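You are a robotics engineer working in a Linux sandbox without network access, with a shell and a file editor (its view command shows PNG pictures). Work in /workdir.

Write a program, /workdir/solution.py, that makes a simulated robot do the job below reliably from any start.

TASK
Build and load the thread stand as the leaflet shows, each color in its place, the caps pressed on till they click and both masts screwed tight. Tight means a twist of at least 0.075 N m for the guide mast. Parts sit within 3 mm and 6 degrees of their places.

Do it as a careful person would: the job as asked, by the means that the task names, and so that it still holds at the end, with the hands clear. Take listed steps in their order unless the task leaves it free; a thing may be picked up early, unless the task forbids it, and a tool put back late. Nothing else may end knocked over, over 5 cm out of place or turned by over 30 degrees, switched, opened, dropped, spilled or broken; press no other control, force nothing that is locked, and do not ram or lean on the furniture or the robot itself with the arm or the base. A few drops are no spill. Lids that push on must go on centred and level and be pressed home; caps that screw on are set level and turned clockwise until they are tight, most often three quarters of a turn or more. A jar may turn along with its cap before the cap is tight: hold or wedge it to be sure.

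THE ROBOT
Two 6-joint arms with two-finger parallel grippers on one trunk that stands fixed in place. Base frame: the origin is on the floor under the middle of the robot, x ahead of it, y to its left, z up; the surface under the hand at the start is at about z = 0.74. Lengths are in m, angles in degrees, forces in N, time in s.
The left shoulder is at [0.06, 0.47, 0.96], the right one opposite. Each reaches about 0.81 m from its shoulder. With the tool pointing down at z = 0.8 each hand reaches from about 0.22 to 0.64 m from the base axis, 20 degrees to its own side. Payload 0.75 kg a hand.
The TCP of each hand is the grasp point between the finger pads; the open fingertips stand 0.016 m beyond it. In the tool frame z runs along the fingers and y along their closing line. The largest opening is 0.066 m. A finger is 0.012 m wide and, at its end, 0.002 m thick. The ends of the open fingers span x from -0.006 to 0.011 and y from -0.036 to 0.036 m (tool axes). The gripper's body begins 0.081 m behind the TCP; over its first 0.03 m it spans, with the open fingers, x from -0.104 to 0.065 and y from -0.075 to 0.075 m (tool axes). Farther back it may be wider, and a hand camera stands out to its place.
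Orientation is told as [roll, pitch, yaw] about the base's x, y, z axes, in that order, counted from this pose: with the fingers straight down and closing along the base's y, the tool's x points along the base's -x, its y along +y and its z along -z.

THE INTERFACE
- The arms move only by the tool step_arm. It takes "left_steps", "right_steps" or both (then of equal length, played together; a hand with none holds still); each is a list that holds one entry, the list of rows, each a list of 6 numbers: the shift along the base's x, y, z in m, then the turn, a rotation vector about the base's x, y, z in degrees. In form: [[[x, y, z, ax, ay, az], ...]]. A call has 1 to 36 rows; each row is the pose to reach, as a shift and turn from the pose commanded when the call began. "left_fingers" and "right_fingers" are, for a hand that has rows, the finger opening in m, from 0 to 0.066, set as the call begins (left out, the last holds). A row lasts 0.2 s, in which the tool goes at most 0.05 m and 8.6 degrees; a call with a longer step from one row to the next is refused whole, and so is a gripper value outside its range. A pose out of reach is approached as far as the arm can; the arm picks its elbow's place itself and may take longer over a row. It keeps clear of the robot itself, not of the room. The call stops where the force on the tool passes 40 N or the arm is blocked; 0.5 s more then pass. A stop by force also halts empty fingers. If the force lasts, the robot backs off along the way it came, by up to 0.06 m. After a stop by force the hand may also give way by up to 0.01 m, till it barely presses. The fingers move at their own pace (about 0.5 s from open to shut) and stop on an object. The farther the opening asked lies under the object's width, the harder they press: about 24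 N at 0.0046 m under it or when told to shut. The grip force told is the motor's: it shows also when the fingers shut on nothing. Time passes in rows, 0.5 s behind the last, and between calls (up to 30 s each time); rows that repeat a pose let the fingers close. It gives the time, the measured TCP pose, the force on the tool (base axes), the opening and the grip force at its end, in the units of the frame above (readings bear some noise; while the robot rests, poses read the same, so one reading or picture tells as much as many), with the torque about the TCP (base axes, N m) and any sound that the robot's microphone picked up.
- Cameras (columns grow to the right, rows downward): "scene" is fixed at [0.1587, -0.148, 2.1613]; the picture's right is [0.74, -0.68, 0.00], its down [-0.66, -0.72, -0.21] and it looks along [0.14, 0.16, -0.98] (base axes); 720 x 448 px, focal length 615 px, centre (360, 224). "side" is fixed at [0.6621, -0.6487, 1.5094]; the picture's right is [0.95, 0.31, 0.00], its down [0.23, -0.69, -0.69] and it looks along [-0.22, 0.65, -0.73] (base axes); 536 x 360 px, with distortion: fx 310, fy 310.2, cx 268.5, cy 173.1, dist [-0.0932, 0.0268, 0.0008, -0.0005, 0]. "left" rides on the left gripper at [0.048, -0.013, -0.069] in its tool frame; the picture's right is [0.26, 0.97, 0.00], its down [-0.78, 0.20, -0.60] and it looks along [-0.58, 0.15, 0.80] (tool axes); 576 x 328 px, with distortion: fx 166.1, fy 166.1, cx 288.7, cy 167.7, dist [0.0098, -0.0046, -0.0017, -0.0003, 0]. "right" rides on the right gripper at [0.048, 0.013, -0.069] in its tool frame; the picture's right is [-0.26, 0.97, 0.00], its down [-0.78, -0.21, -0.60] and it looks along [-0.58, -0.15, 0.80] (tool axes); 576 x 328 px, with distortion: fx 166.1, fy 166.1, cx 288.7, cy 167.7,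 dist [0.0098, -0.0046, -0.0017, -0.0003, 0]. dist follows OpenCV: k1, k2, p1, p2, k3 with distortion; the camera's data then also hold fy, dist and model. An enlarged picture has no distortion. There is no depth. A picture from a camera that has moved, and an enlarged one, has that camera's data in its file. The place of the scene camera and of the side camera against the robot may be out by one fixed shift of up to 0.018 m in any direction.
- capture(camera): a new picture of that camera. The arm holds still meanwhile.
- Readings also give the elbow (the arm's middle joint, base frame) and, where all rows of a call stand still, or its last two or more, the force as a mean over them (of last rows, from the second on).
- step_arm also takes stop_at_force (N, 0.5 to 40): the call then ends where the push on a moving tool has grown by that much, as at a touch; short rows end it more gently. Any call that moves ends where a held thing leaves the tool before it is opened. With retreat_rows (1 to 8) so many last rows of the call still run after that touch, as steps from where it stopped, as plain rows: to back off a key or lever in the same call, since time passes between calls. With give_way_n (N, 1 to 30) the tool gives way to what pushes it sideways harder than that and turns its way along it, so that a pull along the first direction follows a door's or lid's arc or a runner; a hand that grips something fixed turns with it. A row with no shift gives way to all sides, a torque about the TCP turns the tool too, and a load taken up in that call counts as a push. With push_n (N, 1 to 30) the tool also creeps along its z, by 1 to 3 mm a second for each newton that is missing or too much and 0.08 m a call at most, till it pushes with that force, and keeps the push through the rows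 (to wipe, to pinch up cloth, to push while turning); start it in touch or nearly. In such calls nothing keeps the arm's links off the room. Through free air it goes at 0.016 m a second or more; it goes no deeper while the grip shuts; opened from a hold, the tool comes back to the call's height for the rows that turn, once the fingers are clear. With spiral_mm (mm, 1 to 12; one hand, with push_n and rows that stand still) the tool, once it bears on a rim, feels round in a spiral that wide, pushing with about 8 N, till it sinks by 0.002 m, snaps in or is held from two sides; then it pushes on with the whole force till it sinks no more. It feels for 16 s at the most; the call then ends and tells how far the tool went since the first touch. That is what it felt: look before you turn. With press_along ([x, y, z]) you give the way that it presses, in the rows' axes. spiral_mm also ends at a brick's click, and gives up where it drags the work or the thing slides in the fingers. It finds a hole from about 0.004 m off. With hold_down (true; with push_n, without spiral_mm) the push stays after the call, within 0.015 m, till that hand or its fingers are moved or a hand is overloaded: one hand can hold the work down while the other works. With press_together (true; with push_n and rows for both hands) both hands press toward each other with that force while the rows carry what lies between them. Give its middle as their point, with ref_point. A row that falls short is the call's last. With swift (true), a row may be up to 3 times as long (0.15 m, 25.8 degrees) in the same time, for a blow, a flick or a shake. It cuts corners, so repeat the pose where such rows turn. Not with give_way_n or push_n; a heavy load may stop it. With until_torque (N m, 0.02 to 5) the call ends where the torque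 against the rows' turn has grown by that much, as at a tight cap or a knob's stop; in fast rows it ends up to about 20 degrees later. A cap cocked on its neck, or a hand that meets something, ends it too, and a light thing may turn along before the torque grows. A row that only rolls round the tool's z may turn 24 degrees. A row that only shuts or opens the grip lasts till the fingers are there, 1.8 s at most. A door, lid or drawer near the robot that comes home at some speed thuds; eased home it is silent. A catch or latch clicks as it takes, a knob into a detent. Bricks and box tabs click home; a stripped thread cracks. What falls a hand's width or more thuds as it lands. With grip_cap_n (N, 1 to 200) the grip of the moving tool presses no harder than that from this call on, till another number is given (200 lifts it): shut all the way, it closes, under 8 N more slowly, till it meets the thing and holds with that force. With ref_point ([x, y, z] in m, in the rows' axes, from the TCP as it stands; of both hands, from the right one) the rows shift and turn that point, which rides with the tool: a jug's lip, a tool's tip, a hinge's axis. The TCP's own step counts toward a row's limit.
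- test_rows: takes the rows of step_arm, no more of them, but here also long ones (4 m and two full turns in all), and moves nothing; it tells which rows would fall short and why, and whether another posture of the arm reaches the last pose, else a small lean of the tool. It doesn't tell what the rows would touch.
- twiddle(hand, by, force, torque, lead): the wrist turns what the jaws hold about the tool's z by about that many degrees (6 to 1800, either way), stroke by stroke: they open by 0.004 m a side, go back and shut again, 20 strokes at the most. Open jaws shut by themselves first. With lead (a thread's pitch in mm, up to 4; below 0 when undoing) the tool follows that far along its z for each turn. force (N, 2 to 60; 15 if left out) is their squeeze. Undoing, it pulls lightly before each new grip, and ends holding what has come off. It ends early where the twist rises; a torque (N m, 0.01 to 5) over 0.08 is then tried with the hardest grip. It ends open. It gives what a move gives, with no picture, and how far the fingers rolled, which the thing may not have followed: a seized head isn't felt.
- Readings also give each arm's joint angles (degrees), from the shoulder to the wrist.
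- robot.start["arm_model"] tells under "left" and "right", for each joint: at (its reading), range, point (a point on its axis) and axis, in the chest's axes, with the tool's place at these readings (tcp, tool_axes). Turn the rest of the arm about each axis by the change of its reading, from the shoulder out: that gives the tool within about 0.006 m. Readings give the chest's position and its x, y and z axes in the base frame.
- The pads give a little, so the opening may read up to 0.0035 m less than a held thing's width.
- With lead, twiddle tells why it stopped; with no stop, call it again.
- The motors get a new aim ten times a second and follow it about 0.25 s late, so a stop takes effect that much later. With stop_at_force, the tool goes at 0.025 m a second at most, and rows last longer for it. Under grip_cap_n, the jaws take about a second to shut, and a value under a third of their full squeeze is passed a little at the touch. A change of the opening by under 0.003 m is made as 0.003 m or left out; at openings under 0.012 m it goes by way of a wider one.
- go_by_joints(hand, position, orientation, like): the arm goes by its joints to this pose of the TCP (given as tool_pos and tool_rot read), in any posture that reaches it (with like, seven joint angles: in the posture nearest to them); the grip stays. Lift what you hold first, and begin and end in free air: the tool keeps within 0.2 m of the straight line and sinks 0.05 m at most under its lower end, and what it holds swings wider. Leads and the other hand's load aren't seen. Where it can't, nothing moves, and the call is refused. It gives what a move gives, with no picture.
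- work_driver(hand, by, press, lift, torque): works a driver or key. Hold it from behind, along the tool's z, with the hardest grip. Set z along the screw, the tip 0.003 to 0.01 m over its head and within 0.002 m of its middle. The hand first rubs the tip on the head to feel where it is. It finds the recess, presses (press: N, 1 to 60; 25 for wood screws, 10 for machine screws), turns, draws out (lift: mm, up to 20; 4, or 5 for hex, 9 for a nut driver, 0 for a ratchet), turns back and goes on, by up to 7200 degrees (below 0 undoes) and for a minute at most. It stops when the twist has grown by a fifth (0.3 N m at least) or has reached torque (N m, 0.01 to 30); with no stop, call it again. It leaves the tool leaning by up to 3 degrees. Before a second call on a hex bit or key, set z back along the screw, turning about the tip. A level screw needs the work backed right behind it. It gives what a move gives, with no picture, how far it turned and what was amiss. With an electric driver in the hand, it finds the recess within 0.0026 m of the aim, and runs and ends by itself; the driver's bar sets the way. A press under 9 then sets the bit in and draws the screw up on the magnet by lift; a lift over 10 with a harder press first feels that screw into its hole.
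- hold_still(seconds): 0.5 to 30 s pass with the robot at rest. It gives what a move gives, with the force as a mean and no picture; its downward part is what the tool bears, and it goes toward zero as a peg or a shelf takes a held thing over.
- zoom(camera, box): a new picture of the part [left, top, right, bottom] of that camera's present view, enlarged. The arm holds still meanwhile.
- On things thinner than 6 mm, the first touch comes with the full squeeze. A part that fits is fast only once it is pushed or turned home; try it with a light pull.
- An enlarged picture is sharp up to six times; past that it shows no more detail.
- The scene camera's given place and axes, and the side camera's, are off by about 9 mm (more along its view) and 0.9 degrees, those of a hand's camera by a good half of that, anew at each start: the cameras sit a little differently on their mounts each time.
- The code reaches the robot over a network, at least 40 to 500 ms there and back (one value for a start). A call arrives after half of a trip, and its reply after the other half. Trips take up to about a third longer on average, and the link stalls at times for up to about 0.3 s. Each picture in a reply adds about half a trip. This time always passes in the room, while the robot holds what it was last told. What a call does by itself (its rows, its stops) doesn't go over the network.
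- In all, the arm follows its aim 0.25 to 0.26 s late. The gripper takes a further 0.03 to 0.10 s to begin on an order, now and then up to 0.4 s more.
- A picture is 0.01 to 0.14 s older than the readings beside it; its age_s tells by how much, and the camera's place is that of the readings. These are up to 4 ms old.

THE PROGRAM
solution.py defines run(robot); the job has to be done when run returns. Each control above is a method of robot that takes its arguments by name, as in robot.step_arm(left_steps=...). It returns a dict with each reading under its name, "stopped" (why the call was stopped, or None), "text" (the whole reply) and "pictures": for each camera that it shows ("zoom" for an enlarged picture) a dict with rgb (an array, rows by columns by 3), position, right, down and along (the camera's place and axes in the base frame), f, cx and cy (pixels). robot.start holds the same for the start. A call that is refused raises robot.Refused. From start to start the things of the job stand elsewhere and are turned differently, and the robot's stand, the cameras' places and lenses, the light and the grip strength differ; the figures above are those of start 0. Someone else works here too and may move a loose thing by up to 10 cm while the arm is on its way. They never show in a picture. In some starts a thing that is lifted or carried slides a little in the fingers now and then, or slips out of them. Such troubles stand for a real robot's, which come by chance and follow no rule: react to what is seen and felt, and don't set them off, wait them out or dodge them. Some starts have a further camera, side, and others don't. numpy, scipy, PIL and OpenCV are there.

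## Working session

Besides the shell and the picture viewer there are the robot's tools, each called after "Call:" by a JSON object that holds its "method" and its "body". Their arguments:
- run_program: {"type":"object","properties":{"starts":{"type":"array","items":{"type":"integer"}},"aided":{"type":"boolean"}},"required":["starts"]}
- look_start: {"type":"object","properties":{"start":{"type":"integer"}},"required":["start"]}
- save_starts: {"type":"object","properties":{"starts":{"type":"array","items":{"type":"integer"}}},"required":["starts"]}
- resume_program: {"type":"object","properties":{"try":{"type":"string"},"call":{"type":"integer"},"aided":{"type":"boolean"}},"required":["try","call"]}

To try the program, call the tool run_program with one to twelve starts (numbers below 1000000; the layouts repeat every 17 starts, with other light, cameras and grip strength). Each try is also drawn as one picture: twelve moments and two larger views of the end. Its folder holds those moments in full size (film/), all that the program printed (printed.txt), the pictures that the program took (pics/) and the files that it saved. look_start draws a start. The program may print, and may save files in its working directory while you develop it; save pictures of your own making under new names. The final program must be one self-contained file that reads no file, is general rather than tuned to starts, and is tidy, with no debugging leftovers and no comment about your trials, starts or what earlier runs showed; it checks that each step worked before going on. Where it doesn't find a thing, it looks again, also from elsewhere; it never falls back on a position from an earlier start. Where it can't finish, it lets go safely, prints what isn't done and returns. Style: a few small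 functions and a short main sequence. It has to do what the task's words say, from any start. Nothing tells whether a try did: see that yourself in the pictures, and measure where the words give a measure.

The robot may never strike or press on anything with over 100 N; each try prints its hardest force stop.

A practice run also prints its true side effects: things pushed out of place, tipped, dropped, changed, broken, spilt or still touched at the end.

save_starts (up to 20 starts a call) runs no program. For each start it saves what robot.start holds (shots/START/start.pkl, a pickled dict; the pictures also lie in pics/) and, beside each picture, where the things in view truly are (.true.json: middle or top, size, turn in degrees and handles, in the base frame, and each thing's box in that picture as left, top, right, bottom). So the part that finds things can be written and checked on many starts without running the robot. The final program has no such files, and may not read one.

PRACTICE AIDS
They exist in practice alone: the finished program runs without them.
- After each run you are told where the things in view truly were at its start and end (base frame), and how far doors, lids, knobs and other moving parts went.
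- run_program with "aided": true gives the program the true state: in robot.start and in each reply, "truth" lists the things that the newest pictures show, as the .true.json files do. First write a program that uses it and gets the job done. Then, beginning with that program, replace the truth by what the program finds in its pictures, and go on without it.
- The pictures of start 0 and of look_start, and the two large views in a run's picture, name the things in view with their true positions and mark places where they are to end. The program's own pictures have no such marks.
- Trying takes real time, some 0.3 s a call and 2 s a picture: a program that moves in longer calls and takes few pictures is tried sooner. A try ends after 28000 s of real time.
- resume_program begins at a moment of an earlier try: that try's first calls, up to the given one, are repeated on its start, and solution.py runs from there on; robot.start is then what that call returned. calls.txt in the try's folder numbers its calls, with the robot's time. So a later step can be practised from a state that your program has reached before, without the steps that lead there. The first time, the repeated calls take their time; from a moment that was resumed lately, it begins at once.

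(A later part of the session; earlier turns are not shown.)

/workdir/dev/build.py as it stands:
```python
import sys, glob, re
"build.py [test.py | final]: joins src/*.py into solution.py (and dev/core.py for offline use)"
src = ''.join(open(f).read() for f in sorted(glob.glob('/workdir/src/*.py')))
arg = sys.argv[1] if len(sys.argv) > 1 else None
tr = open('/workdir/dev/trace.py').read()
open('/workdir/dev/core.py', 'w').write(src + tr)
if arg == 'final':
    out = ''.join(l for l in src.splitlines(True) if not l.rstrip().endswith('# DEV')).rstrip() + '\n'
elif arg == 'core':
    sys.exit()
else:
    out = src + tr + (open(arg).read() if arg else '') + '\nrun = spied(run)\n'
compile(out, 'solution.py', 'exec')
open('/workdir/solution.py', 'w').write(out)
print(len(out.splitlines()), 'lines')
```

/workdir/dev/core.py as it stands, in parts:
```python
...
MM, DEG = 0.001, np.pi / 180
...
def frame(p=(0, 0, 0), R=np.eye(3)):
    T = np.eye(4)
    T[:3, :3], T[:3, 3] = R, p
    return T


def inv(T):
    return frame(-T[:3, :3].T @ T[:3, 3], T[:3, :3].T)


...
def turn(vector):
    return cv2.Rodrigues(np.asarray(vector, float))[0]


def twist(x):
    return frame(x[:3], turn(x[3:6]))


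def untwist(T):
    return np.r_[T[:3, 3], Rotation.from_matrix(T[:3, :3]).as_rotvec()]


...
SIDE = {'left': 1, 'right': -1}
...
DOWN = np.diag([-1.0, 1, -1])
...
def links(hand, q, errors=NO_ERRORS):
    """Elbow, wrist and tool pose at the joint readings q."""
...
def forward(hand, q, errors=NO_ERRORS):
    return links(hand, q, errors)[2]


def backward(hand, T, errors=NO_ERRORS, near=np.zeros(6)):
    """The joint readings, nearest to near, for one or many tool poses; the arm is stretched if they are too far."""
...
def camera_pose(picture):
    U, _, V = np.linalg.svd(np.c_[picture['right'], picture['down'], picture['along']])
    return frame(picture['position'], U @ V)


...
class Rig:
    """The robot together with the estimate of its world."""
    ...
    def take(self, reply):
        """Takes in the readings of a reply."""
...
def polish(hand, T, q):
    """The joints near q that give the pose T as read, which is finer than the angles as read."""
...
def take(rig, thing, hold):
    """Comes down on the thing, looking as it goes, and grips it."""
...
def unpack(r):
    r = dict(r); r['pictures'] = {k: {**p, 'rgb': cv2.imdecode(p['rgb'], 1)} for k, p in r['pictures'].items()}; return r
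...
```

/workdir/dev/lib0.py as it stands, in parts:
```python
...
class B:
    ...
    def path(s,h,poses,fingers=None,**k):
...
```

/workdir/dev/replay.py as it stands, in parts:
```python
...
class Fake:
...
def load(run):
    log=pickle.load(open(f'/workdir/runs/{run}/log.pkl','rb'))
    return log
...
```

```bash
cd /workdir && sed -n '/^CK guide/,$p' runs/029_start34/trace.txt | cut -c1-170 | head -120
```

```text
CK guide call 307
#307 == leg guide left cost 8.8 goal  t760
   drive #308 r t768 slack [ 0.32  0.61  1.46  0.3  -0.52 -0.16] err [ 0.15  1.71  1.06  0.1  -0.77  0.04] F [0.6 6.8 3.0] w 31.8 
   drive #309 l t774 slack [ 0.7   0.41  1.01 -2.04 -0.09  1.8 ] err [ 0.53 -0.69  0.61 -1.84  0.16  1.6 ] F [5.0 -2.4 3.6] w 35.5 
   see 122 #310 l guide n211 sh 0.79 sur 3.3 d[0.3 -2.2 -3.7] r[-0.2 0.2 0.0]
   drive #311 l t777 slack [ 0.38  0.13  0.66 -0.95 -0.46  1.21] err [ 0.21 -0.97  1.06 -0.75 -0.21  1.01] F [-16.1 6.2 3.6] w 35.5 
   see 123 #312 l guide n230 sh 0.75 sur 1.4 d[0.1 -0.9 -0.5] r[-0.2 -0.1 -0.0]
   drive #313 l t779 slack [ 0.17  0.33  1.28 -1.02 -0.68  1.  ] err [ 0.   -0.77  0.88 -0.82 -0.43  0.8 ] F [-3.9 1.2 4.6] w 35.5 
#313 at [2.8 -1.0 3.5]
#314 grip guide 22.6
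   drive #315 l t783 slack [ 0.16 -2.19  1.3  -0.6  -0.37  0.64] err [-0.01 -1.09  0.9  -0.8  -0.62  0.84] F [9.8 -4.9 -6.7] w 22.6 
   see 124 #316 l guide n257 sh 0.71 sur 1.6 d[0.6 -1.8 -1.7] r[-0.1 1.0 0.7]
#316 == leg guide left cost 4.3 goal held t783
   drive #317 l t788 slack [-0.36 -1.35  2.04 -0.65 -0.43 -0.23] err [-0.19 -0.25  1.64 -0.45 -0.68 -0.03] F [12.8 -5.7 -0.2] w 22.6 
   see 125 #318 l base n80 sh 0.82 sur 0.6 d[0.3 -0.7 0.7] r[-0.1 -0.1 -0.1]
   see 126 #318 l guide n257 sh 0.69 sur 0.9 d[-0.1 -1.0 -0.3] r[-0.1 0.1 0.1]
   drive #319 l t791 slack [-0.31  1.13  0.75 -0.35 -0.08  0.4 ] err [-0.14  0.03  0.35 -0.15  0.17  0.2 ] F [2.5 -0.3 3.1] w 22.6 
   see 127 #320 l base n72 sh 0.76 sur 0.4 d[0.3 0.1 0.3] r[-0.1 0.0 -0.1]
   see 128 #320 l guide n257 sh 0.69 sur 0.6 d[-0.1 -0.6 -0.4] r[0.1 0.0 0.0]
#320 over [2.0 -0.5 24.7]
   drive #321 l t794 slack [-0.33  1.67  1.39  0.39 -1.03  0.1 ] err [-0.5   0.57  0.99  0.59 -0.78 -0.1 ] F [1.2 0.2 13.0] w 22.6 
#321 read [4.5 0.4 13.5] [1.2 0.2 13.0]
   see 129 #322 l base n65 sh 0.81 sur 0.5 d[0.5 0.6 0.1] r[-0.1 0.1 0.1]
   see 130 #322 l guide n257 sh 0.69 sur 1.5 d[-0.1 0.7 -2.5] r[1.1 -0.0 -0.0] MOVED 98
#322 seen [3.0 0.5 12.0] entry 14
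   drive #323 l t797 slack [-0.43 -1.68  0.29  0.19 -0.29 -0.44] err [-0.26 -0.58  0.69 -0.01 -0.54 -0.24] F [-1.6 1.5 -7.3] w 22.6 
   see 131 #324 l base n69 sh 0.78 sur 0.5 d[-0.1 0.1 0.3] r[-0.1 0.0 0.0]
   see 132 #324 l guide n257 sh 0.72 sur 1.5 d[0.1 -2.9 -0.6] r[0.2 -0.0 0.0]
#324 over [1.1 -1.0 21.1]
   drive #325 l t800 slack [-0.4   1.49  1.53  0.84 -0.93 -0.49] err [-0.57  0.39  1.13  1.04 -0.68 -0.69] F [2.7 0.0 17.6] w 22.6 
#325 read [5.2 -0.6 14.3] [2.7 0.0 17.6]
   see 133 #326 l base n64 sh 0.87 sur 0.5 d[0.4 0.2 0.0] r[-0.1 0.1 0.1]
   see 134 #326 l guide n260 sh 0.71 sur 2.4 d[-0.2 -0.8 -3.4] r[1.6 -0.0 -0.1] MOVED 153
#326 seen [3.8 -1.5 11.9] entry 14
   drive #327 l t803 slack [-0.29 -1.55 -0.06  0.08  0.34 -0.6 ] err [-0.46 -0.45  0.34 -0.12  0.09 -0.4 ] F [3.5 -2.3 -5.5] w 22.6 
   see 135 #328 l base n66 sh 0.79 sur 0.4 d[-0.5 -0.3 0.0] r[-0.1 0.0 -0.1]
   see 136 #328 l guide n266 sh 0.69 sur 0.8 d[0.1 -1.0 -0.4] r[0.1 -0.0 0.0]
#328 over [3.6 2.1 20.5]
   drive #329 l t806 slack [-0.76  1.38  1.62  0.86 -0.78 -0.3 ] err [-0.59  0.28  1.22  1.06 -0.53 -0.5 ] F [6.4 1.4 17.0] w 22.6 
#329 read [6.9 -0.6 14.1] [6.4 1.4 17.0]
   see 137 #330 l base n61 sh 0.79 sur 0.4 d[0.6 0.6 0.1] r[-0.1 0.0 0.1]
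   see 138 #330 l guide n262 sh 0.69 sur 1.7 d[-0.0 -2.5 -3.2] r[1.4 -0.1 -0.1] MOVED 101
#330 seen [5.7 -3.3 12.4] entry 14
   drive #331 l t810 slack [-0.31 -1.73  0.49  0.52 -0.02 -0.84] err [-0.48 -0.63  0.09  0.32 -0.27 -0.64] F [6.9 -3.4 -4.1] w 22.6 
   see 139 #332 l base n64 sh 0.72 sur 0.4 d[-0.3 0.3 0.2] r[-0.0 0.0 0.1]
   see 140 #332 l guide n274 sh 0.70 sur 2.1 d[0.3 -1.5 -0.9] r[0.3 -0.1 0.1]
#332 over [0.8 1.5 17.6]
   drive #333 l t813 slack [-0.54  1.34  1.71  0.85 -1.02 -0.1 ] err [-0.37  0.24  1.31  1.05 -0.77 -0.3 ] F [6.9 -0.5 15.8] w 22.6 
#333 read [5.0 -2.4 14.3] [6.9 -0.5 15.8]
   see 141 #334 l base n44 sh 0.79 sur 0.4 d[0.2 0.4 0.2] r[-0.0 0.0 0.1]
   see 142 #334 l guide n277 sh 0.68 sur 0.9 d[0.2 0.1 -3.3] r[1.5 -0.0 0.1] MOVED 173
#334 seen [3.7 -1.5 12.3] entry 14
   drive #335 l t816 slack [-0.34 -1.92  0.48  0.24 -0.33 -0.64] err [-0.51 -0.82  0.88  0.04 -0.58 -0.44] F [-1.1 -1.1 -6.9] w 22.6 
   see 143 #336 l base n50 sh 0.71 sur 0.4 d[-0.1 0.2 0.3] r[-0.0 0.0 0.1]
   see 144 #336 l guide n277 sh 0.70 sur 2.9 d[0.3 -1.4 -0.7] r[0.2 -0.0 0.2]
#336 over [3.3 1.2 20.5]
   drive #337 l t819 slack [-0.74  1.33  1.62  0.94 -0.82 -0.53] err [-0.57  0.23  1.22  1.14 -0.57 -0.73] F [6.7 1.7 17.0] w 22.6 
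#337 read [6.5 -0.8 14.1] [6.7 1.7 17.0]
   see 145 #338 l base n36 sh 0.84 sur 0.4 d[-0.3 -0.8 -0.2] r[0.0 -0.0 0.3]
   see 146 #338 l guide n277 sh 0.69 sur 1.6 d[0.1 -1.5 -3.3] r[1.4 -0.1 0.2] MOVED 140
#338 seen [5.3 -1.7 12.0] entry 14
   drive #339 l t822 slack [-0.39 -1.74  0.38  0.27 -0.62 -0.71] err [-0.56 -0.64  0.78  0.07 -0.87 -0.51] F [0.8 -1.1 -5.6] w 22.6 
   see 147 #340 l base n44 sh 0.91 sur 0.8 d[-0.4 -0.9 -0.4] r[0.1 -0.1 0.2]
   see 148 #340 l guide n283 sh 0.68 sur 3.2 d[0.3 -0.1 -0.9] r[0.3 -0.1 0.3]
#340 over [1.5 2.8 22.8]
   drive #341 l t826 slack [-0.76  1.32  1.46  1.08 -0.58 -0.64] err [-0.59  0.22  1.06  1.28 -0.33 -0.84] F [5.4 1.8 16.6] w 22.6 
#341 read [7.2 -0.7 13.7] [5.4 1.8 16.6]
   see 149 #342 l base n45 sh 0.88 sur 0.7 d[0.1 -0.2 -0.4] r[0.1 -0.1 0.2]
   see 150 #342 l guide n283 sh 0.66 sur 2.1 d[0.1 0.8 -3.3] r[1.5 -0.0 0.2] MOVED 177
#342 seen [5.6 0.5 11.9] entry 14
Traceback (most recent call last):
  File "solution.py", line 1601, in run
    try: main(Spy(robot))
         ~~~~^^^^^^^^^^^^
  File "solution.py", line 1629, in run
    advance(rig,g,site,None); advance(rig,g,site,None)
                              ~~~~~~~^^^^^^^^^^^^^^^^^
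  File "solution.py", line 1470, in advance
    lower(rig, thing, hold, goal)
    ~~~~~^^^^^^^^^^^^^^^^^^^^^^^^
  File "solution.py", line 1345, in lower
    raise Failed(f'the {thing} does not go in')
<run_path>.Failed: the guide does not go in
```

```bash
cd /workdir && for s in 35 39 41; do echo == $s; sed -n '/^CK guide/,$p' runs/029_start$s/trace.txt | grep -v drive | cut -c1-150 | head -40; done; grep -B6 -A3 -i "refused" runs/029_start41/trace.txt | cut -c1-220 | head -60
```

```text
== 35
CK guide call 381
#381 == leg guide right cost 6.4 goal  t808
   see 142 #383 r guide n211 sh 0.90 sur 2.9 d[-0.4 -1.5 -2.6] r[-0.1 -0.1 -0.0]
   see 143 #385 r guide n220 sh 0.79 sur 0.7 d[-0.3 -0.3 -0.0] r[0.1 -0.1 0.0]
#386 at [-0.3 0.9 -0.4]
#387 grip guide 22.1
   see 144 #389 r guide n231 sh 0.73 sur 2.3 d[-0.5 1.8 0.1] r[0.3 -1.8 0.2]
#389 == leg guide right cost 1.7 goal held t823
   see 145 #391 r base n36 sh 0.85 sur 0.3 d[0.4 0.7 -0.2] r[-0.0 -0.0 0.0]
   see 146 #391 r guide n226 sh 0.67 sur 2.9 d[-0.4 1.4 0.2] r[0.2 -0.3 0.2]
   see 147 #393 r base n58 sh 0.80 sur 0.2 d[0.1 -0.3 0.1] r[0.0 0.0 0.1]
   see 148 #393 r guide n227 sh 0.68 sur 1.9 d[-0.2 1.3 0.1] r[0.1 -0.1 0.1]
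#393 over [-0.4 -0.2 25.1]
#394 read [-1.4 1.2 5.0] [4.5 3.0 5.4]
   see 149 #395 r base n72 sh 0.79 sur 0.3 d[0.4 -0.3 0.1] r[0.0 0.0 0.1]
   see 150 #395 r guide n224 sh 0.74 sur 0.7 d[0.0 -0.0 0.5] r[0.2 -0.1 0.1]
#395 seen [-0.9 1.1 4.3] entry 14
#396 down [-2.0 1.2 2.3] [-12.0 -5.3 -1.3]
   see 151 #399 r base n27 sh 0.78 sur 0.2 d[-0.3 0.4 -0.1] r[-0.0 -0.0 -0.0]
   see 152 #399 r guide n214 sh 0.96 sur 1.2 d[-0.5 -0.7 0.1] r[-0.0 -1.4 0.0]
#399 left guide [-0.1 -0.2 -0.1] tilt [-0.6 0.1]
== 39
CK guide call 331
#331 == leg guide right cost 3.1 goal  t681
   see 126 #333 r guide n217 sh 0.97 sur 1.8 d[-0.8 -0.7 -1.1] r[-0.2 -0.3 -0.1]
   see 127 #335 r guide n231 sh 0.74 sur 1.5 d[0.1 0.4 -0.4] r[0.2 -0.1 0.1]
#336 at [0.3 1.3 -1.0]
#337 grip guide 21.6
   see 128 #339 r guide n176 sh 0.70 sur 1.6 d[-0.0 -0.8 1.4] r[0.5 1.5 -0.0]
#339 == leg guide right cost 1.7 goal held t695
   see 129 #341 r base n52 sh 0.73 sur 0.6 d[-0.5 -0.1 -0.5] r[-0.1 -0.0 -0.2]
   see 130 #341 r guide n172 sh 0.45 sur 0.9 d[-0.1 -0.4 0.2] r[0.0 0.3 0.0]
Traceback (most recent call last):
  File "solution.py", line 1601, in run
    try: main(Spy(robot))
         ~~~~^^^^^^^^^^^^
  File "solution.py", line 1629, in run
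    advance(rig,g,site,None); advance(rig,g,site,None)
                              ~~~~~~~^^^^^^^^^^^^^^^^^
  File "solution.py", line 1470, in advance
    lower(rig, thing, hold, goal)
    ~~~~~^^^^^^^^^^^^^^^^^^^^^^^^
  File "solution.py", line 1333, in lower
    raise Failed(f'the {thing} or its place is not where it was')
<run_path>.Failed: the guide or its place is not where it was
== 41
CK guide call 350
#350 == leg guide right cost 11.0 goal  t783
   see 168 #352 r guide n94 sh 0.98 sur 0.9 d[1.2 0.2 -0.7] r[0.0 0.0 0.1]
   see 169 #354 r guide n156 sh 0.85 sur 0.8 d[-0.0 0.5 -0.1] r[0.1 -0.1 0.1]
#355 at [2.0 -0.2 -0.5]
#356 grip guide 21.6
   see 170 #358 r guide n191 sh 0.77 sur 2.2 d[1.5 -2.1 1.6] r[-1.3 0.6 -1.4] MOVED 9
#358 == leg guide right cost 1.6 goal held t798
   see 171 #360 r base n33 sh 0.85 sur 0.6 d[-1.8 -0.1 -0.4] r[-0.1 0.0 -0.1]
   see 172 #360 r guide n187 sh 0.74 sur 0.6 d[-0.1 -0.5 -0.1] r[-0.1 0.0 -0.1]
   see 173 #362 r base n37 sh 0.90 sur 0.3 d[-0.2 -0.3 0.2] r[0.0 -0.0 -0.1]
   see 174 #362 r guide n187 sh 0.74 sur 0.6 d[-0.1 -0.3 0.0] r[-0.1 -0.1 -0.0]
#362 over [1.4 -1.6 26.0]
#363 read [0.8 -1.2 2.9] [1.2 0.5 5.0]
   see 175 #364 r base n66 sh 0.76 sur 0.6 d[0.5 -0.5 0.3] r[0.1 0.0 0.1]
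   see 176 #364 r guide n164 sh 0.79 sur 0.4 d[-0.1 0.1 -0.4] r[-0.3 0.0 0.0]
#364 seen [0.3 0.4 3.0] entry 14
#365 down [0.2 -1.6 1.0] [2.5 1.8 6.7]
   see 177 #368 r base n35 sh 0.86 sur 0.4 d[-0.5 0.6 -0.2] r[-0.0 -0.0 -0.0]
   see 178 #368 r guide n157 sh 0.95 sur 0.3 d[-0.1 0.0 0.2] r[-0.0 0.3 0.0]
#368 left guide [-0.0 0.0 0.1] tilt [-0.2 0.2]
#32 at [0.6 2.4 -0.7]
#33 grip mast 12.7
   drive #34 r t75 slack [ 0.06 -0.66 -0.61 -0.56  0.29  0.82] err [-0.11  0.44 -0.21 -0.36  0.04  0.62] F [0.9 0.8 -7.3] w 12.7 
   see 28 #35 r mast n132 sh 0.66 sur 0.6 d[1.1 -0.2 -1.1] r[-0.2 -0.4 0.1]
#35 == leg mast right cost 0.2 stop held t75
   drive #36 r t81 slack [-0.18  1.02 -0.38  3.29 -0.71 -4.17] err [-0.35 -0.08  0.02  3.49 -0.46 -3.97] F [-5.1 -3.8 1.8] w 12.7 
Trying again, as go_by_joints was refused: it found no way there; nothing moved.
   drive #37 r t89 slack [-0.48  0.28  0.46  0.31 -0.33 -0.74] err [ -0.38   1.04  11.77   0.54 -11.42  -1.32] F [-0.3 6.7 4.1] w 12.7 
   drive #38 r t91 slack [-0.47  1.5   0.22  0.41  0.03 -1.02] err [-0.3   0.4  -0.18  0.21  0.28 -0.82] F [1.1 -0.5 3.5] w 12.7 
   see 29 #47 s base n330 sh 0.67 sur 0.9 d[-0.8 0.4 3.6] r[0.1 -0.0 0.0]
--
#196 at [1.6 0.6 -0.8]
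#197 grip mast 12.7
   drive #198 r t444 slack [-0.15 -1.47 -0.59  0.6   0.16 -1.13] err [-0.04 -0.37 -0.19  0.4  -0.09 -0.93] F [0.4 -0.3 -7.3] w 12.7 
   see 94 #199 r mast n132 sh 0.65 sur 0.7 d[-1.3 -0.3 -0.8] r[-0.0 -0.2 -0.2]
#199 == leg mast right cost 0.9 stop held t444
   drive #200 r t450 slack [ 0.02  0.79  0.26  3.96 -0.94 -3.17] err [-0.15 -0.31  0.66  3.76 -0.69 -3.37] F [-9.3 -5.2 2.8] w 12.7 
Trying again, as go_by_joints was refused: it found no way there; nothing moved.
   drive #201 r t458 slack [-0.04  1.24  1.52  0.6  -1.41 -0.19] err [ 0.13  0.14  1.12  0.4  -1.16  0.01] F [-1.1 -0.5 3.3] w 12.7 
   see 95 #210 s base n300 sh 0.68 sur 0.9 d[-0.9 0.6 3.6] r[0.1 -0.0 0.1]
   see 96 #210 s leaflet n224 sh 0.72 sur 1.3 d[-2.4 0.6 4.1] r[0.1 0.2 0.2]
--
   see 106 #210 s cap n69 sh 0.90 sur 0.2 d[-0.2 0.3 -1.1] r[-0.0 0.0 0.0]
   see 107 #210 s reel n86 sh 0.78 sur 0.2 d[0.2 -0.0 0.8] r[-0.0 0.0 1.0]
   see 108 #210 s reel n83 sh 0.77 sur 0.5 d[0.8 0.1 2.1] r[0.0 -0.0 -0.2]
   see 109 #210 s bobbin n52 sh 0.87 sur 0.1 d[0.1 -0.1 0.3] r[-0.0 0.0 2.4]
#210 == leg mast right cost 0.9 stop held t458
   drive #211 r t468 slack [-0.09  0.7   0.21  6.12 -0.34 -5.93] err [ 0.08 -0.4   0.61  5.92 -0.09 -5.73] F [-3.6 -5.9 0.0] w 12.7 
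Trying again, as go_by_joints was refused: it found no way there; nothing moved.
   drive #212 r t475 slack [-0.47  1.78  0.73  0.4  -0.86 -0.82] err [-0.3   0.68  0.33  0.2  -0.61 -0.62] F [0.3 0.0 4.4] w 12.7 
   see 110 #221 s base n300 sh 0.68 sur 0.9 d[-0.7 0.3 3.7] r[0.1 -0.0 0.0]
   see 111 #221 s leaflet n224 sh 0.73 sur 1.2 d[-2.1 0.8 3.8] r[0.0 0.1 0.1]
```

```bash
cd /workdir && python dev/build.py core; cat > /tmp/a.py <<'EOF'
import sys; sys.path.insert(0,'/workdir/dev')
from replay import *
log=load(sys.argv[1]); hand=sys.argv[2]; lo,hi=int(sys.argv[3]),int(sys.argv[4])
rig=Rig(Fake(unpack(log[0][2]))); w=rig.world
cmd=None
for i,(name,args,r) in enumerate(log[1:],1):
    if name=='zoom': continue
    prev=w.q[hand].copy()
    rig.take(r)
    if i<lo or i>hi: continue
    if cmd is None: cmd=forward(hand,prev)
    if hand+'_steps' in args:
        row_=np.array(args[hand+'_steps'][0][-1]); cmd=frame(cmd[:3,3]+row_[:3],turn(row_[3:]*DEG)@cmd[:3,:3])
        qc=backward(hand,cmd,near=w.q[hand])
        print(i,'q',np.round(w.q[hand]/DEG,2),'cmd-q',np.round((qc-w.q[hand])/DEG,2),len(args[hand+'_steps'][0]), r[hand+'_ft_force'])
EOF
python /tmp/a.py 029_start34 left 309 342
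```

```text
309 q [-22.34  53.79  58.23 -29.68  43.08  89.25] cmd-q [ 0.04  0.08 -0.71  0.75  0.13 -1.05] 29 [5.0, -2.4, 3.6]
311 q [-22.04  57.85  57.09 -32.79  41.13  92.3 ] cmd-q [ 0.19 -0.24 -1.35  0.85  0.12 -0.78] 5 [-16.1, 6.2, 3.6]
313 q [-21.84  59.43  56.92 -33.86  40.16  93.94] cmd-q [ 0.23 -0.31 -0.54  0.44 -0.04 -0.44] 4 [-3.9, 1.2, 4.6]
314 q [-21.73  59.51  56.92 -34.41  40.11  94.66] cmd-q [ 0.12 -0.39 -0.54  0.99  0.01 -1.15] 3 [-12.7, 3.3, 4.5]
315 q [-21.7   56.76  56.51 -31.46  43.56  91.02] cmd-q [ 0.11 -3.26 -0.19  0.8   0.18 -0.92] 6 [9.8, -4.9, -6.7]
317 q [-24.3   21.04  78.5  -27.94  66.49  68.96] cmd-q [-0.23 -2.33 -0.14  0.03  0.41 -1.03] 14 [12.8, -5.7, -0.2]
319 q [-24.33  22.16  83.68 -29.62  60.84  71.79] cmd-q [-0.1   0.13 -0.51  0.01  0.4  -0.23] 6 [2.5, -0.3, 3.1]
321 q [-23.94  22.97  85.3  -31.53  58.64  74.31] cmd-q [-0.    0.81  0.22  0.61 -0.43 -0.25] 5 [1.2, 0.2, 13.0]
323 q [-23.89  22.66  83.92 -31.15  60.86  73.31] cmd-q [ 0.03 -2.32 -1.1   0.37  0.48 -0.6 ] 4 [-1.6, 1.5, -7.3]
325 q [-23.41  22.95  85.95 -33.62  57.9   76.29] cmd-q [ 0.03  0.66  0.47  1.01 -0.43 -0.71] 5 [2.7, 0.0, 17.6]
327 q [-22.95  22.1   85.59 -33.34  59.3   75.46] cmd-q [ 0.27 -2.22 -1.22  0.19  0.93 -0.66] 4 [3.5, -2.3, -5.5]
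329 q [-22.77  22.81  86.89 -35.93  57.03  78.  ] cmd-q [-0.34  0.61  0.53  0.96 -0.06 -0.5 ] 5 [6.4, 1.4, 17.0]
331 q [-22.24  21.91  86.97 -35.74  59.06  77.44] cmd-q [ 0.3  -2.29 -0.69  0.49  0.82 -0.79] 4 [6.9, -3.4, -4.1]
333 q [-22.26  22.47  88.   -38.13  56.69  79.82] cmd-q [-0.06  0.53  0.47  1.04 -0.23 -0.35] 6 [6.9, -0.5, 15.8]
335 q [-21.78  21.91  87.12 -37.64  58.67  78.89] cmd-q [ 0.24 -2.47 -0.96  0.33  0.54 -0.68] 4 [-1.1, -1.1, -6.9]
337 q [-21.65  22.35  88.92 -40.39  55.88  81.97] cmd-q [-0.33  0.44  0.67  1.   -0.27 -0.63] 5 [6.7, 1.7, 17.0]
339 q [-21.2   21.47  88.2  -39.72  58.43  80.62] cmd-q [ 0.2  -2.37 -0.78  0.23  0.12 -0.54] 4 [0.8, -1.1, -5.6]
341 q [-21.22  22.19  89.93 -42.72  55.12  83.83] cmd-q [-0.36  0.77  0.48  1.07 -0.21 -0.57] 5 [5.4, 1.8, 16.6]
```

```bash
cd /workdir && cat > /tmp/a.py <<'EOF'
import sys; sys.path.insert(0,'/workdir/dev')
from replay import *
for run in sys.argv[1:]:
    log=load(run)
    rig=Rig(Fake(unpack(log[0][2]))); w=rig.world
    D={h:[] for h in SIDE}; M={h:[] for h in SIDE}; Z={h:[] for h in SIDE}
    last=None
    for i,(name,args,r) in enumerate(log[1:],1):
        if name=='zoom':
            c=args['camera']
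            if c in SIDE:
                p=r['pictures']['zoom']
                q=polish(c,camera_pose(p)@inv(w.mount[c]),w.q[c]); D[c].append((q-w.q[c])/DEG)
                M[c].append(untwist(inv(forward(c,w.q[c]))@camera_pose(p)@inv(w.mount[c]))/np.r_[[MM]*3,[DEG]*3])
                last=r
        else:
            before={h:w.q[h].copy() for h in SIDE}
            rig.take(r)
            for h in SIDE:
                if 'steps' in ''.join(args) and h+'_steps' not in args: Z[h].append((w.q[h]-before[h])/DEG)
    for h in SIDE:
        if D[h]: print(run,h,len(D[h]),'dq mean',np.round(np.mean(D[h],0),2),'sd',np.round(np.std(D[h],0),2),'| tool',np.round(np.mean(M[h],0),2),'sd',np.round(np.std(M[h],0),2), '| idle sd',np.round(1.5*np.median(np.abs(Z[h]),0),2))
print([k for k in last]); print(last['text'][:600]); print({k:v for k,v in last['pictures']['zoom'].items() if k!='rgb'}); print({k:v for k,v in log[0][2]['pictures']['left'].items() if k!='rgb'}); print(log[0][2]['left_tool_pos'],log[0][2]['left_tool_rot'])
EOF
python /tmp/a.py 029_start34 029_start35 029_start39 029_start41 020_start17 020_start22
```

```text
029_start34 left 43 dq mean [-0.08 -0.17  0.11  0.01  0.01 -0.11] sd [0.07 0.1  0.17 0.12 0.13 0.13] | tool [-0.54 -0.34 -0.62 -0.04  0.04 -0.03] sd [0.54 0.78 0.35 0.05 0.07 0.07] | idle sd [0. 0. 0. 0. 0. 0.]
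029_start34 right 39 dq mean [-0.04 -0.1   0.17 -0.01 -0.06 -0.09] sd [0.07 0.12 0.28 0.06 0.16 0.1 ] | tool [ 0.34  0.31  0.15 -0.01  0.01 -0.04] sd [0.75 0.41 0.41 0.03 0.04 0.03] | idle sd [0. 0. 0. 0. 0. 0.]
029_start35 left 25 dq mean [-0.03 -0.07  0.16  0.08 -0.12 -0.15] sd [0.03 0.2  0.37 0.05 0.16 0.1 ] | tool [-0.11  0.39  0.08  0.01 -0.05 -0.04] sd [0.6  0.32 0.34 0.06 0.04 0.05] | idle sd [0. 0. 0. 0. 0. 0.]
029_start35 right 58 dq mean [-0.03  0.07 -0.12 -0.1  -0.02 -0.05] sd [0.06 0.09 0.19 0.13 0.15 0.08] | tool [ 0.48 -0.46  0.27  0.11  0.09 -0.07] sd [0.59 0.48 0.38 0.06 0.06 0.04] | idle sd [0. 0. 0. 0. 0. 0.]
029_start39 left 29 dq mean [-0.06 -0.08  0.04  0.07  0.1  -0.09] sd [0.03 0.18 0.33 0.06 0.16 0.09] | tool [-0.07  0.11 -0.58 -0.07  0.    0.01] sd [0.6  0.36 0.34 0.07 0.04 0.07] | idle sd [0. 0. 0. 0. 0. 0.]
029_start39 right 43 dq mean [-0.07  0.1  -0.17 -0.05  0.09 -0.04] sd [0.06 0.03 0.09 0.08 0.1  0.09] | tool [ 0.2  -0.21  0.44 -0.02  0.05  0.  ] sd [0.64 0.44 0.56 0.04 0.04 0.03] | idle sd [0. 0. 0. 0. 0. 0.]
029_start41 left 27 dq mean [ 0.01  0.08 -0.15 -0.01  0.08 -0.  ] sd [0.04 0.13 0.24 0.07 0.14 0.11] | tool [ 0.04 -0.35  0.01 -0.04  0.   -0.05] sd [0.4  0.49 0.22 0.04 0.04 0.07] | idle sd [0. 0. 0. 0. 0. 0.]
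029_start41 right 46 dq mean [ 0.09  0.07 -0.19  0.01  0.06  0.08] sd [0.06 0.1  0.2  0.19 0.14 0.22] | tool [-1.13 -0.07  0.34  0.   -0.02 -0.  ] sd [0.4  0.34 0.23 0.06 0.03 0.07] | idle sd [0. 0. 0. 0. 0. 0.]
020_start17 left 7 dq mean [ 0.04  0.06  0.04  0.07 -0.06 -0.03] sd [0.07 0.04 0.05 0.09 0.04 0.13] | tool [ 0.59  0.42  0.45 -0.04  0.04 -0.01] sd [0.36 0.49 0.17 0.03 0.03 0.03] | idle sd [0.05 0.11 0.07 0.   0.07 0.01]
020_start17 right 4 dq mean [ 0.    0.19 -0.36 -0.02  0.11  0.07] sd [0.06 0.04 0.05 0.07 0.05 0.11] | tool [-1.23 -0.24  0.33  0.05 -0.04  0.05] sd [0.27 0.25 0.11 0.   0.06 0.01] | idle sd [0.   0.1  0.04 0.   0.09 0.  ]
020_start22 left 7 dq mean [-0.06  0.15 -0.31  0.25  0.12 -0.22] sd [0.01 0.1  0.2  0.14 0.07 0.12] | tool [-0.67  0.25  0.02 -0.18 -0.02  0.02] sd [0.49 0.45 0.19 0.05 0.03 0.03] | idle sd [0.   0.05 0.04 0.   0.07 0.  ]
020_start22 right 4 dq mean [-0.09  0.17 -0.22  0.02  0.1  -0.17] sd [0.02 0.09 0.16 0.14 0.18 0.18] | tool [-0.44 -0.57  0.48 -0.07  0.05 -0.08] sd [0.38 0.37 0.21 0.04 0.08 0.04] | idle sd [0.   0.06 0.06 0.   0.03 0.01]
['stopped', 'text', '3.25 times; it has an f, cx and cy of its own', 'pictures']
3.25 times; it has an f, cx and cy of its own
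{'position': array([0.36, 0.17, 0.92]), 'right': array([ 0.47,  0.87, -0.11]), 'down': array([ 0.46, -0.14,  0.87]), 'along': array([ 0.75, -0.47, -0.47]), 'f': 539.0, 'cx': 290.0, 'cy': 347.4, 'age_s': 0.088}
{'position': array([ 0.31, -0.01,  1.05]), 'right': array([-0.26,  0.97,  0.01]), 'down': array([0.78, 0.2 , 0.59]), 'along': array([ 0.57,  0.16, -0.8 ]), 'f': 166.1, 'cx': 288.7, 'cy': 167.7, 'fy': 166.1, 'dist': array([ 0.01, -0.  , -0.  , -0.  ,  0.  ]), 'model': 'radial', 'age_s': 0.115}
[0.3539, 0.0081, 0.9856] [0.9, 0.5, -0.1]
```

```bash
cd /workdir && cat > /tmp/a.py <<'EOF'
import sys; sys.path.insert(0,'/workdir/dev')
from replay import *
np.set_printoptions(precision=2)
S=np.r_[[MM]*3,[DEG]*3]
for run in sys.argv[1:]:
    log=load(run)
    for hand,side in SIDE.items():
        rows=[]; r0=log[0][2]; seen=False
        for i,(name,args,r) in enumerate(log[1:],1):
            if name!='zoom': r0=r; seen=False; continue
            if args['camera']!=hand or seen: continue
            seen=True
            R = Rotation.from_euler('xyz', r0[hand + '_tool_rot'], degrees=True).as_matrix() @ DOWN
            T=frame(r0[hand+'_tool_pos'],R); qj=np.delete(r0[hand + '_joint angles'], 2) * DEG * [-side, 1, 1, -side, 1, -side]
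            rows.append((T,camera_pose(r['pictures']['zoom']),forward(hand,qj),np.array(r0[hand+'_elbow'])-links(hand,qj)[0], np.array(r0['chest position'])))
        if len(rows)<5: continue
        Ms=[inv(T)@C for T,C,J,*_ in rows]; M0=Ms[0]@twist(np.mean([untwist(inv(Ms[0])@M) for M in Ms],0))
        d=lambda A,B:np.r_[A[:3,3]-B[:3,3],Rotation.from_matrix(A[:3,:3]@B[:3,:3].T).as_rotvec()]/S
        tc=np.array([d(T,C@inv(M0)) for T,C,J,*_ in rows]); tj=np.array([d(T,J) for T,C,J,*_ in rows]); cj=np.array([d(C@inv(M0),J) for T,C,J,*_ in rows])
        a,b,c=tc.var(0),tj.var(0),cj.var(0); sg=lambda v:np.sign(v)*np.sqrt(abs(v))
        print(run,hand[0],len(rows),'mount',np.round(untwist(M0)/S,2)); print('    tool',sg((a+b-c)/2),'cam',sg((a+c-b)/2),'joint',sg((b+c-a)/2),'| T-J',tj.mean(0))
        print('    elbow',np.mean([r[3] for r in rows],0)/MM,np.std([r[3] for r in rows],0)/MM,'chest',np.mean([r[4] for r in rows],0)/MM,np.std([r[4] for r in rows],0)/MM)
print(r0['text'][:900]); print(np.array2string(log[-30][2]['pictures'].get('zoom',{}).get('position',np.zeros(1)),precision=6))
EOF
python /tmp/a.py 029_start34 029_start35 029_start39 029_start41
```

```text
029_start34 l 42 mount [ 48.6  -13.17 -69.16 -31.16 -24.01  72.44]
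    tool [ 0.15 -0.23  0.06  0.02  0.04  0.03] cam [0.3  0.56 0.36 0.06 0.03 0.05] joint [0.21 0.36 0.34 0.04 0.05 0.04] | T-J [-0.26  0.18  0.29 -0.03 -0.03  0.04]
    elbow [-0.39  0.22  0.23] [0.33 0.31 0.36] chest [ -0.14   0.   960.  ] [0.1  0.02 0.  ]
029_start34 r 38 mount [ 47.71  12.17 -70.48 -25.65 -33.39 100.8 ]
    tool [-0.14  0.13 -0.14  0.02  0.01  0.02] cam [0.34 0.56 0.47 0.03 0.03 0.03] joint [0.3  0.25 0.38 0.05 0.06 0.04] | T-J [-0.24 -0.08  0.25  0.05  0.03 -0.04]
    elbow [-0.23 -0.11  0.38] [0.36 0.37 0.32] chest [ -0.1   0.  960. ] [0. 0. 0.]
029_start35 l 24 mount [ 48.49 -13.4  -68.94 -31.25 -24.02  72.39]
    tool [ 0.09 -0.11  0.18  0.04  0.03  0.03] cam [ 0.37  0.42 -0.02  0.03 -0.01  0.04] joint [0.2  0.28 0.33 0.02 0.04 0.04] | T-J [-0.18  0.3   0.34 -0.02 -0.03  0.06]
    elbow [-0.11  0.22  0.28] [0.31 0.29 0.38] chest [ -0.2   0.  959.9] [0.02 0.   0.  ]
029_start35 r 57 mount [ 47.41  12.03 -70.17 -25.7  -33.39 100.7 ]
    tool [0.16 0.1  0.09 0.03 0.03 0.03] cam [0.41 0.47 0.21 0.05 0.03 0.03] joint [0.18 0.24 0.36 0.03 0.05 0.05] | T-J [-0.27 -0.12  0.2   0.04  0.02 -0.04]
    elbow [-0.36 -0.16  0.1 ] [0.31 0.31 0.33] chest [ -0.21   0.   959.9 ] [0.04 0.01 0.  ]
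029_start39 l 28 mount [ 48.62 -13.43 -69.08 -31.2  -23.99  72.42]
    tool [0.18 0.16 0.09 0.03 0.01 0.04] cam [0.27 0.52 0.16 0.04 0.04 0.07] joint [0.17 0.13 0.31 0.05 0.04 0.04] | T-J [-0.17  0.11  0.32 -0.04 -0.03  0.03]
    elbow [-0.15  0.2   0.31] [0.32 0.31 0.35] chest [ -0.   -0.1 960. ] [0.02 0.   0.  ]
029_start39 r 42 mount [ 47.45  11.99 -70.06 -25.67 -33.38 100.79]
    tool [-0.19  0.21 -0.03  0.02  0.02  0.04] cam [0.49 0.45 0.2  0.02 0.02 0.01] joint [0.34 0.18 0.35 0.04 0.06 0.05] | T-J [-0.38 -0.1   0.16  0.04  0.02 -0.04]
    elbow [-0.34 -0.14  0.24] [0.27 0.28 0.35] chest [ -0.   -0.1 960. ] [0.02 0.   0.  ]
029_start41 l 26 mount [ 47.4  -12.53 -68.79 -31.13 -23.98  72.44]
    tool [ 0.13  0.17  0.15  0.03  0.03 -0.01] cam [0.18 0.44 0.08 0.03 0.02 0.07] joint [0.18 0.22 0.26 0.05 0.03 0.05] | T-J [-0.17  0.18  0.26 -0.02 -0.04  0.03]
    elbow [-0.23  0.25  0.3 ] [0.34 0.31 0.45] chest [  0.    0.1 959.9] [0. 0. 0.]
029_start41 r 45 mount [ 47.26  12.99 -69.93 -25.64 -33.39 100.84]
    tool [0.1  0.09 0.12 0.02 0.02 0.05] cam [0.21 0.31 0.18 0.03 0.02 0.07] joint [0.24 0.25 0.28 0.04 0.06 0.03] | T-J [-0.22 -0.08  0.42  0.04  0.01 -0.03]
    elbow [-0.28 -0.12  0.36] [0.32 0.33 0.4 ] chest [  0.    0.1 959.9] [0. 0. 0.]
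clock: 819.2
left_tool_pos: [0.0613, 0.2971, 1.0213]
left_tool_rot: [0.0, -1.9, -90.2]
left_ft_force: [0.1, 0.0, 0.5]
left_torque: [-0.02, 0.03, 0.0]
left_width: 0.0316
left_gripper_force: 0.1
left_joint angles: [89.6, -37.0, 0.0, 129.8, 0.0, 85.4, -0.6]
left_elbow: [0.059, 0.6031, 1.2349]
right_tool_pos: [0.0621, -0.2971, 1.0263]
right_tool_rot: [-0.1, -2.1, 90.0]
right_ft_force: [1.4, 7.5, 3.3]
right_torque: [0.31, 0.05, 0.02]
right_width: 0.0365
right_gripper_force: 0.0
right_joint angles: [89.4, -37.2, 0.0, 128.9, -0.1, 86.3, -0.6]
right_elbow: [0.059, -0.6039, 1.2349]
right joints allow a turn about the tool's z of: [170.0, -170.0]
chest position: [0.0, 0.0001, 0.9599]
chest axes: [[1.0, 0.0, 0.0], [0.0, 1.0, 0.0], [0.0, 0.0, 1.0]]
[0.]
```

```bash
cd /workdir && cat > /tmp/a.py <<'EOF'
import sys; sys.path.insert(0,'/workdir/dev')
from replay import *
np.set_printoptions(precision=2)
for run in sys.argv[1:]:
    log=load(run)
    for hand,side in SIDE.items():
        rows=[]; r0=log[0][2]; seen=False; prev=None
        for i,(name,args,r) in enumerate(log[1:],1):
            if name!='zoom': prev=r0; r0=r; seen=False; continue
            if args['camera']!=hand or seen: continue
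            seen=True
            R = Rotation.from_euler('xyz', r0[hand + '_tool_rot'], degrees=True).as_matrix() @ DOWN
            rows.append((frame(r0[hand+'_tool_pos'],R),camera_pose(r['pictures']['zoom']),np.array(r0[hand+'_tool_pos'])-prev[hand+'_tool_pos']))
        A=np.vstack([np.c_[T[:3,:3],np.eye(3)] for T,C,_ in rows]); b=np.concatenate([C[:3,3]-T[:3,3] for T,C,_ in rows])/MM
        x=np.linalg.lstsq(A,b,rcond=None)[0]; res=(A@x-b).reshape(-1,3)
        print(run,hand[0],len(rows),x,'res',res.std(0),'median',1.5*np.median(abs(res),0))
        if run==sys.argv[1] and hand=='left':
            for (T,C,d),e in list(zip(rows,res))[:25]: print('    ',np.round(C[:3,3]/MM,2),d/MM,e)
    p=log[0][2]['pictures']['left']; print(np.array2string(np.array(p['position']),precision=6),np.array2string(np.array(p['right']),precision=6))
EOF
python /tmp/a.py 029_start34 029_start35 029_start39 029_start41
```

```text
029_start34 l 42 [ 47.91 -12.76 -69.25  -1.12  -0.11  -0.42] res [0.21 0.18 0.34] median [0.26 0.18 0.24]
     [352.  188.5 937.6] [ 356.1 -145.2 -122.3] [-0.34 -0.01 -0.06]
     [335.   80.5 939.2] [-10.3 -45.    2. ] [-0.18 -0.09  0.06]
     [446.4 248.4 945.7] [60.2 70.8  8. ] [ 0.23 -0.31 -0.09]
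     [254.4 236.1 980.3] [261.8 -86.8 -81.4] [-0.05 -0.2   0.13]
     [253.6 233.3 912. ] [  0.   -1.1 -67.5] [-0.19 -0.25  0.37]
     [255.2 235.1 934.2] [-0.5  0.1 36.7] [-0.02  0.04 -0.12]
     [415.3 220.  970.3] [159.8 -17.8  37.4] [-0.17 -0.   -0.09]
     [420.8 219.4 951.7] [  6.2   0.6 -18. ] [ 0.14 -0.33  0.77]
     [422.7 217.3 945.5] [ 2.7 -2.1 -5.2] [ 0.02 -0.12  0.11]
     [417.6 221.  953.1] [-4.8  1.4  9.4] [-0.06 -0.31 -0.11]
     [416.2 216.8 932.9] [  0.2   0.5 -19.5] [-0.22 -0.13  0.16]
     [436.2 137.8 929.3] [-0.9  1.9 -5. ] [-0.42  0.32  0.69]
     [433.4 138.5 910.8] [-3.3  1.7 -3.1] [-0.2   0.12  0.47]
     [431.3 138.4 911.8] [-4.9  0.9 -3.6] [ 0.22 -0.05  0.19]
     [432.8 139.3 911.2] [-2.9  2.7 -2.5] [ 0.07 -0.13 -0.08]
     [431.  137.3 911.8] [-4.5 -0.8 -2.5] [-0.03  0.19 -0.18]
     [429.8 138.2 912.3] [-6.2 -0.9 -2.7] [-0.1   0.16 -0.38]
     [430.4 139.5 911.2] [-4.   1.6 -2.9] [-0.08 -0.01 -0.16]
     [430.3 139.4 911.2] [-4.   1.  -2.5] [-0.18 -0.03  0.27]
     [429.5 138.8 912.6] [-4.2 -0.5 -1.6] [0.14 0.01 0.27]
     [428.1 140.  912.6] [-4.8  0.9 -2. ] [ 0.15  0.2  -0.11]
     [430.2 142.4 911.8] [-1.   5.6 -2.5] [-0.04  0.02 -0.35]
     [427.8 140.7 912.4] [-4.6  1.8 -2.2] [ 0.35 -0.07 -0.06]
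     [426.2 142.5 911.6] [-5.6  3.4 -3.7] [-0.03 -0.09 -0.12]
     [427.1 141.7 912.8] [-4.4  3.8 -2.3] [ 0.37  0.36 -0.48]
029_start34 r 38 [ 47.82  12.66 -69.28   0.5   -0.81   1.23] res [0.15 0.19 0.28] median [0.17 0.15 0.16]
[0.221  0.0947 1.1373] [-0.2552  0.9668  0.0125]
029_start35 l 24 [ 47.39 -12.67 -70.16  -0.62  -1.    -1.51] res [0.18 0.16 0.18] median [0.15 0.09 0.14]
029_start35 r 57 [ 47.79  12.74 -69.46   0.93  -0.14   0.91] res [0.16 0.15 0.18] median [0.13 0.15 0.16]
[0.3044 0.0206 1.0461] [-0.2559  0.9666  0.0143]
029_start39 l 28 [ 48.04 -12.59 -68.61  -0.97  -0.85   0.18] res [0.2  0.22 0.2 ] median [0.15 0.25 0.21]
029_start39 r 42 [ 47.85  12.57 -69.31   0.8   -0.31   1.07] res [0.14 0.16 0.2 ] median [0.16 0.15 0.2 ]
[0.3042 0.0166 1.0231] [-0.253   0.9673  0.0164]
029_start41 l 26 [ 46.83 -12.76 -71.61   0.81   0.39  -2.8 ] res [0.21 0.24 0.17] median [0.22 0.17 0.16]
029_start41 r 45 [ 47.73  12.66 -69.49  -0.48   0.36   0.65] res [0.16 0.17 0.14] median [0.16 0.2  0.16]
[0.288  0.1025 1.1107] [-0.2533  0.9673  0.0109]
```

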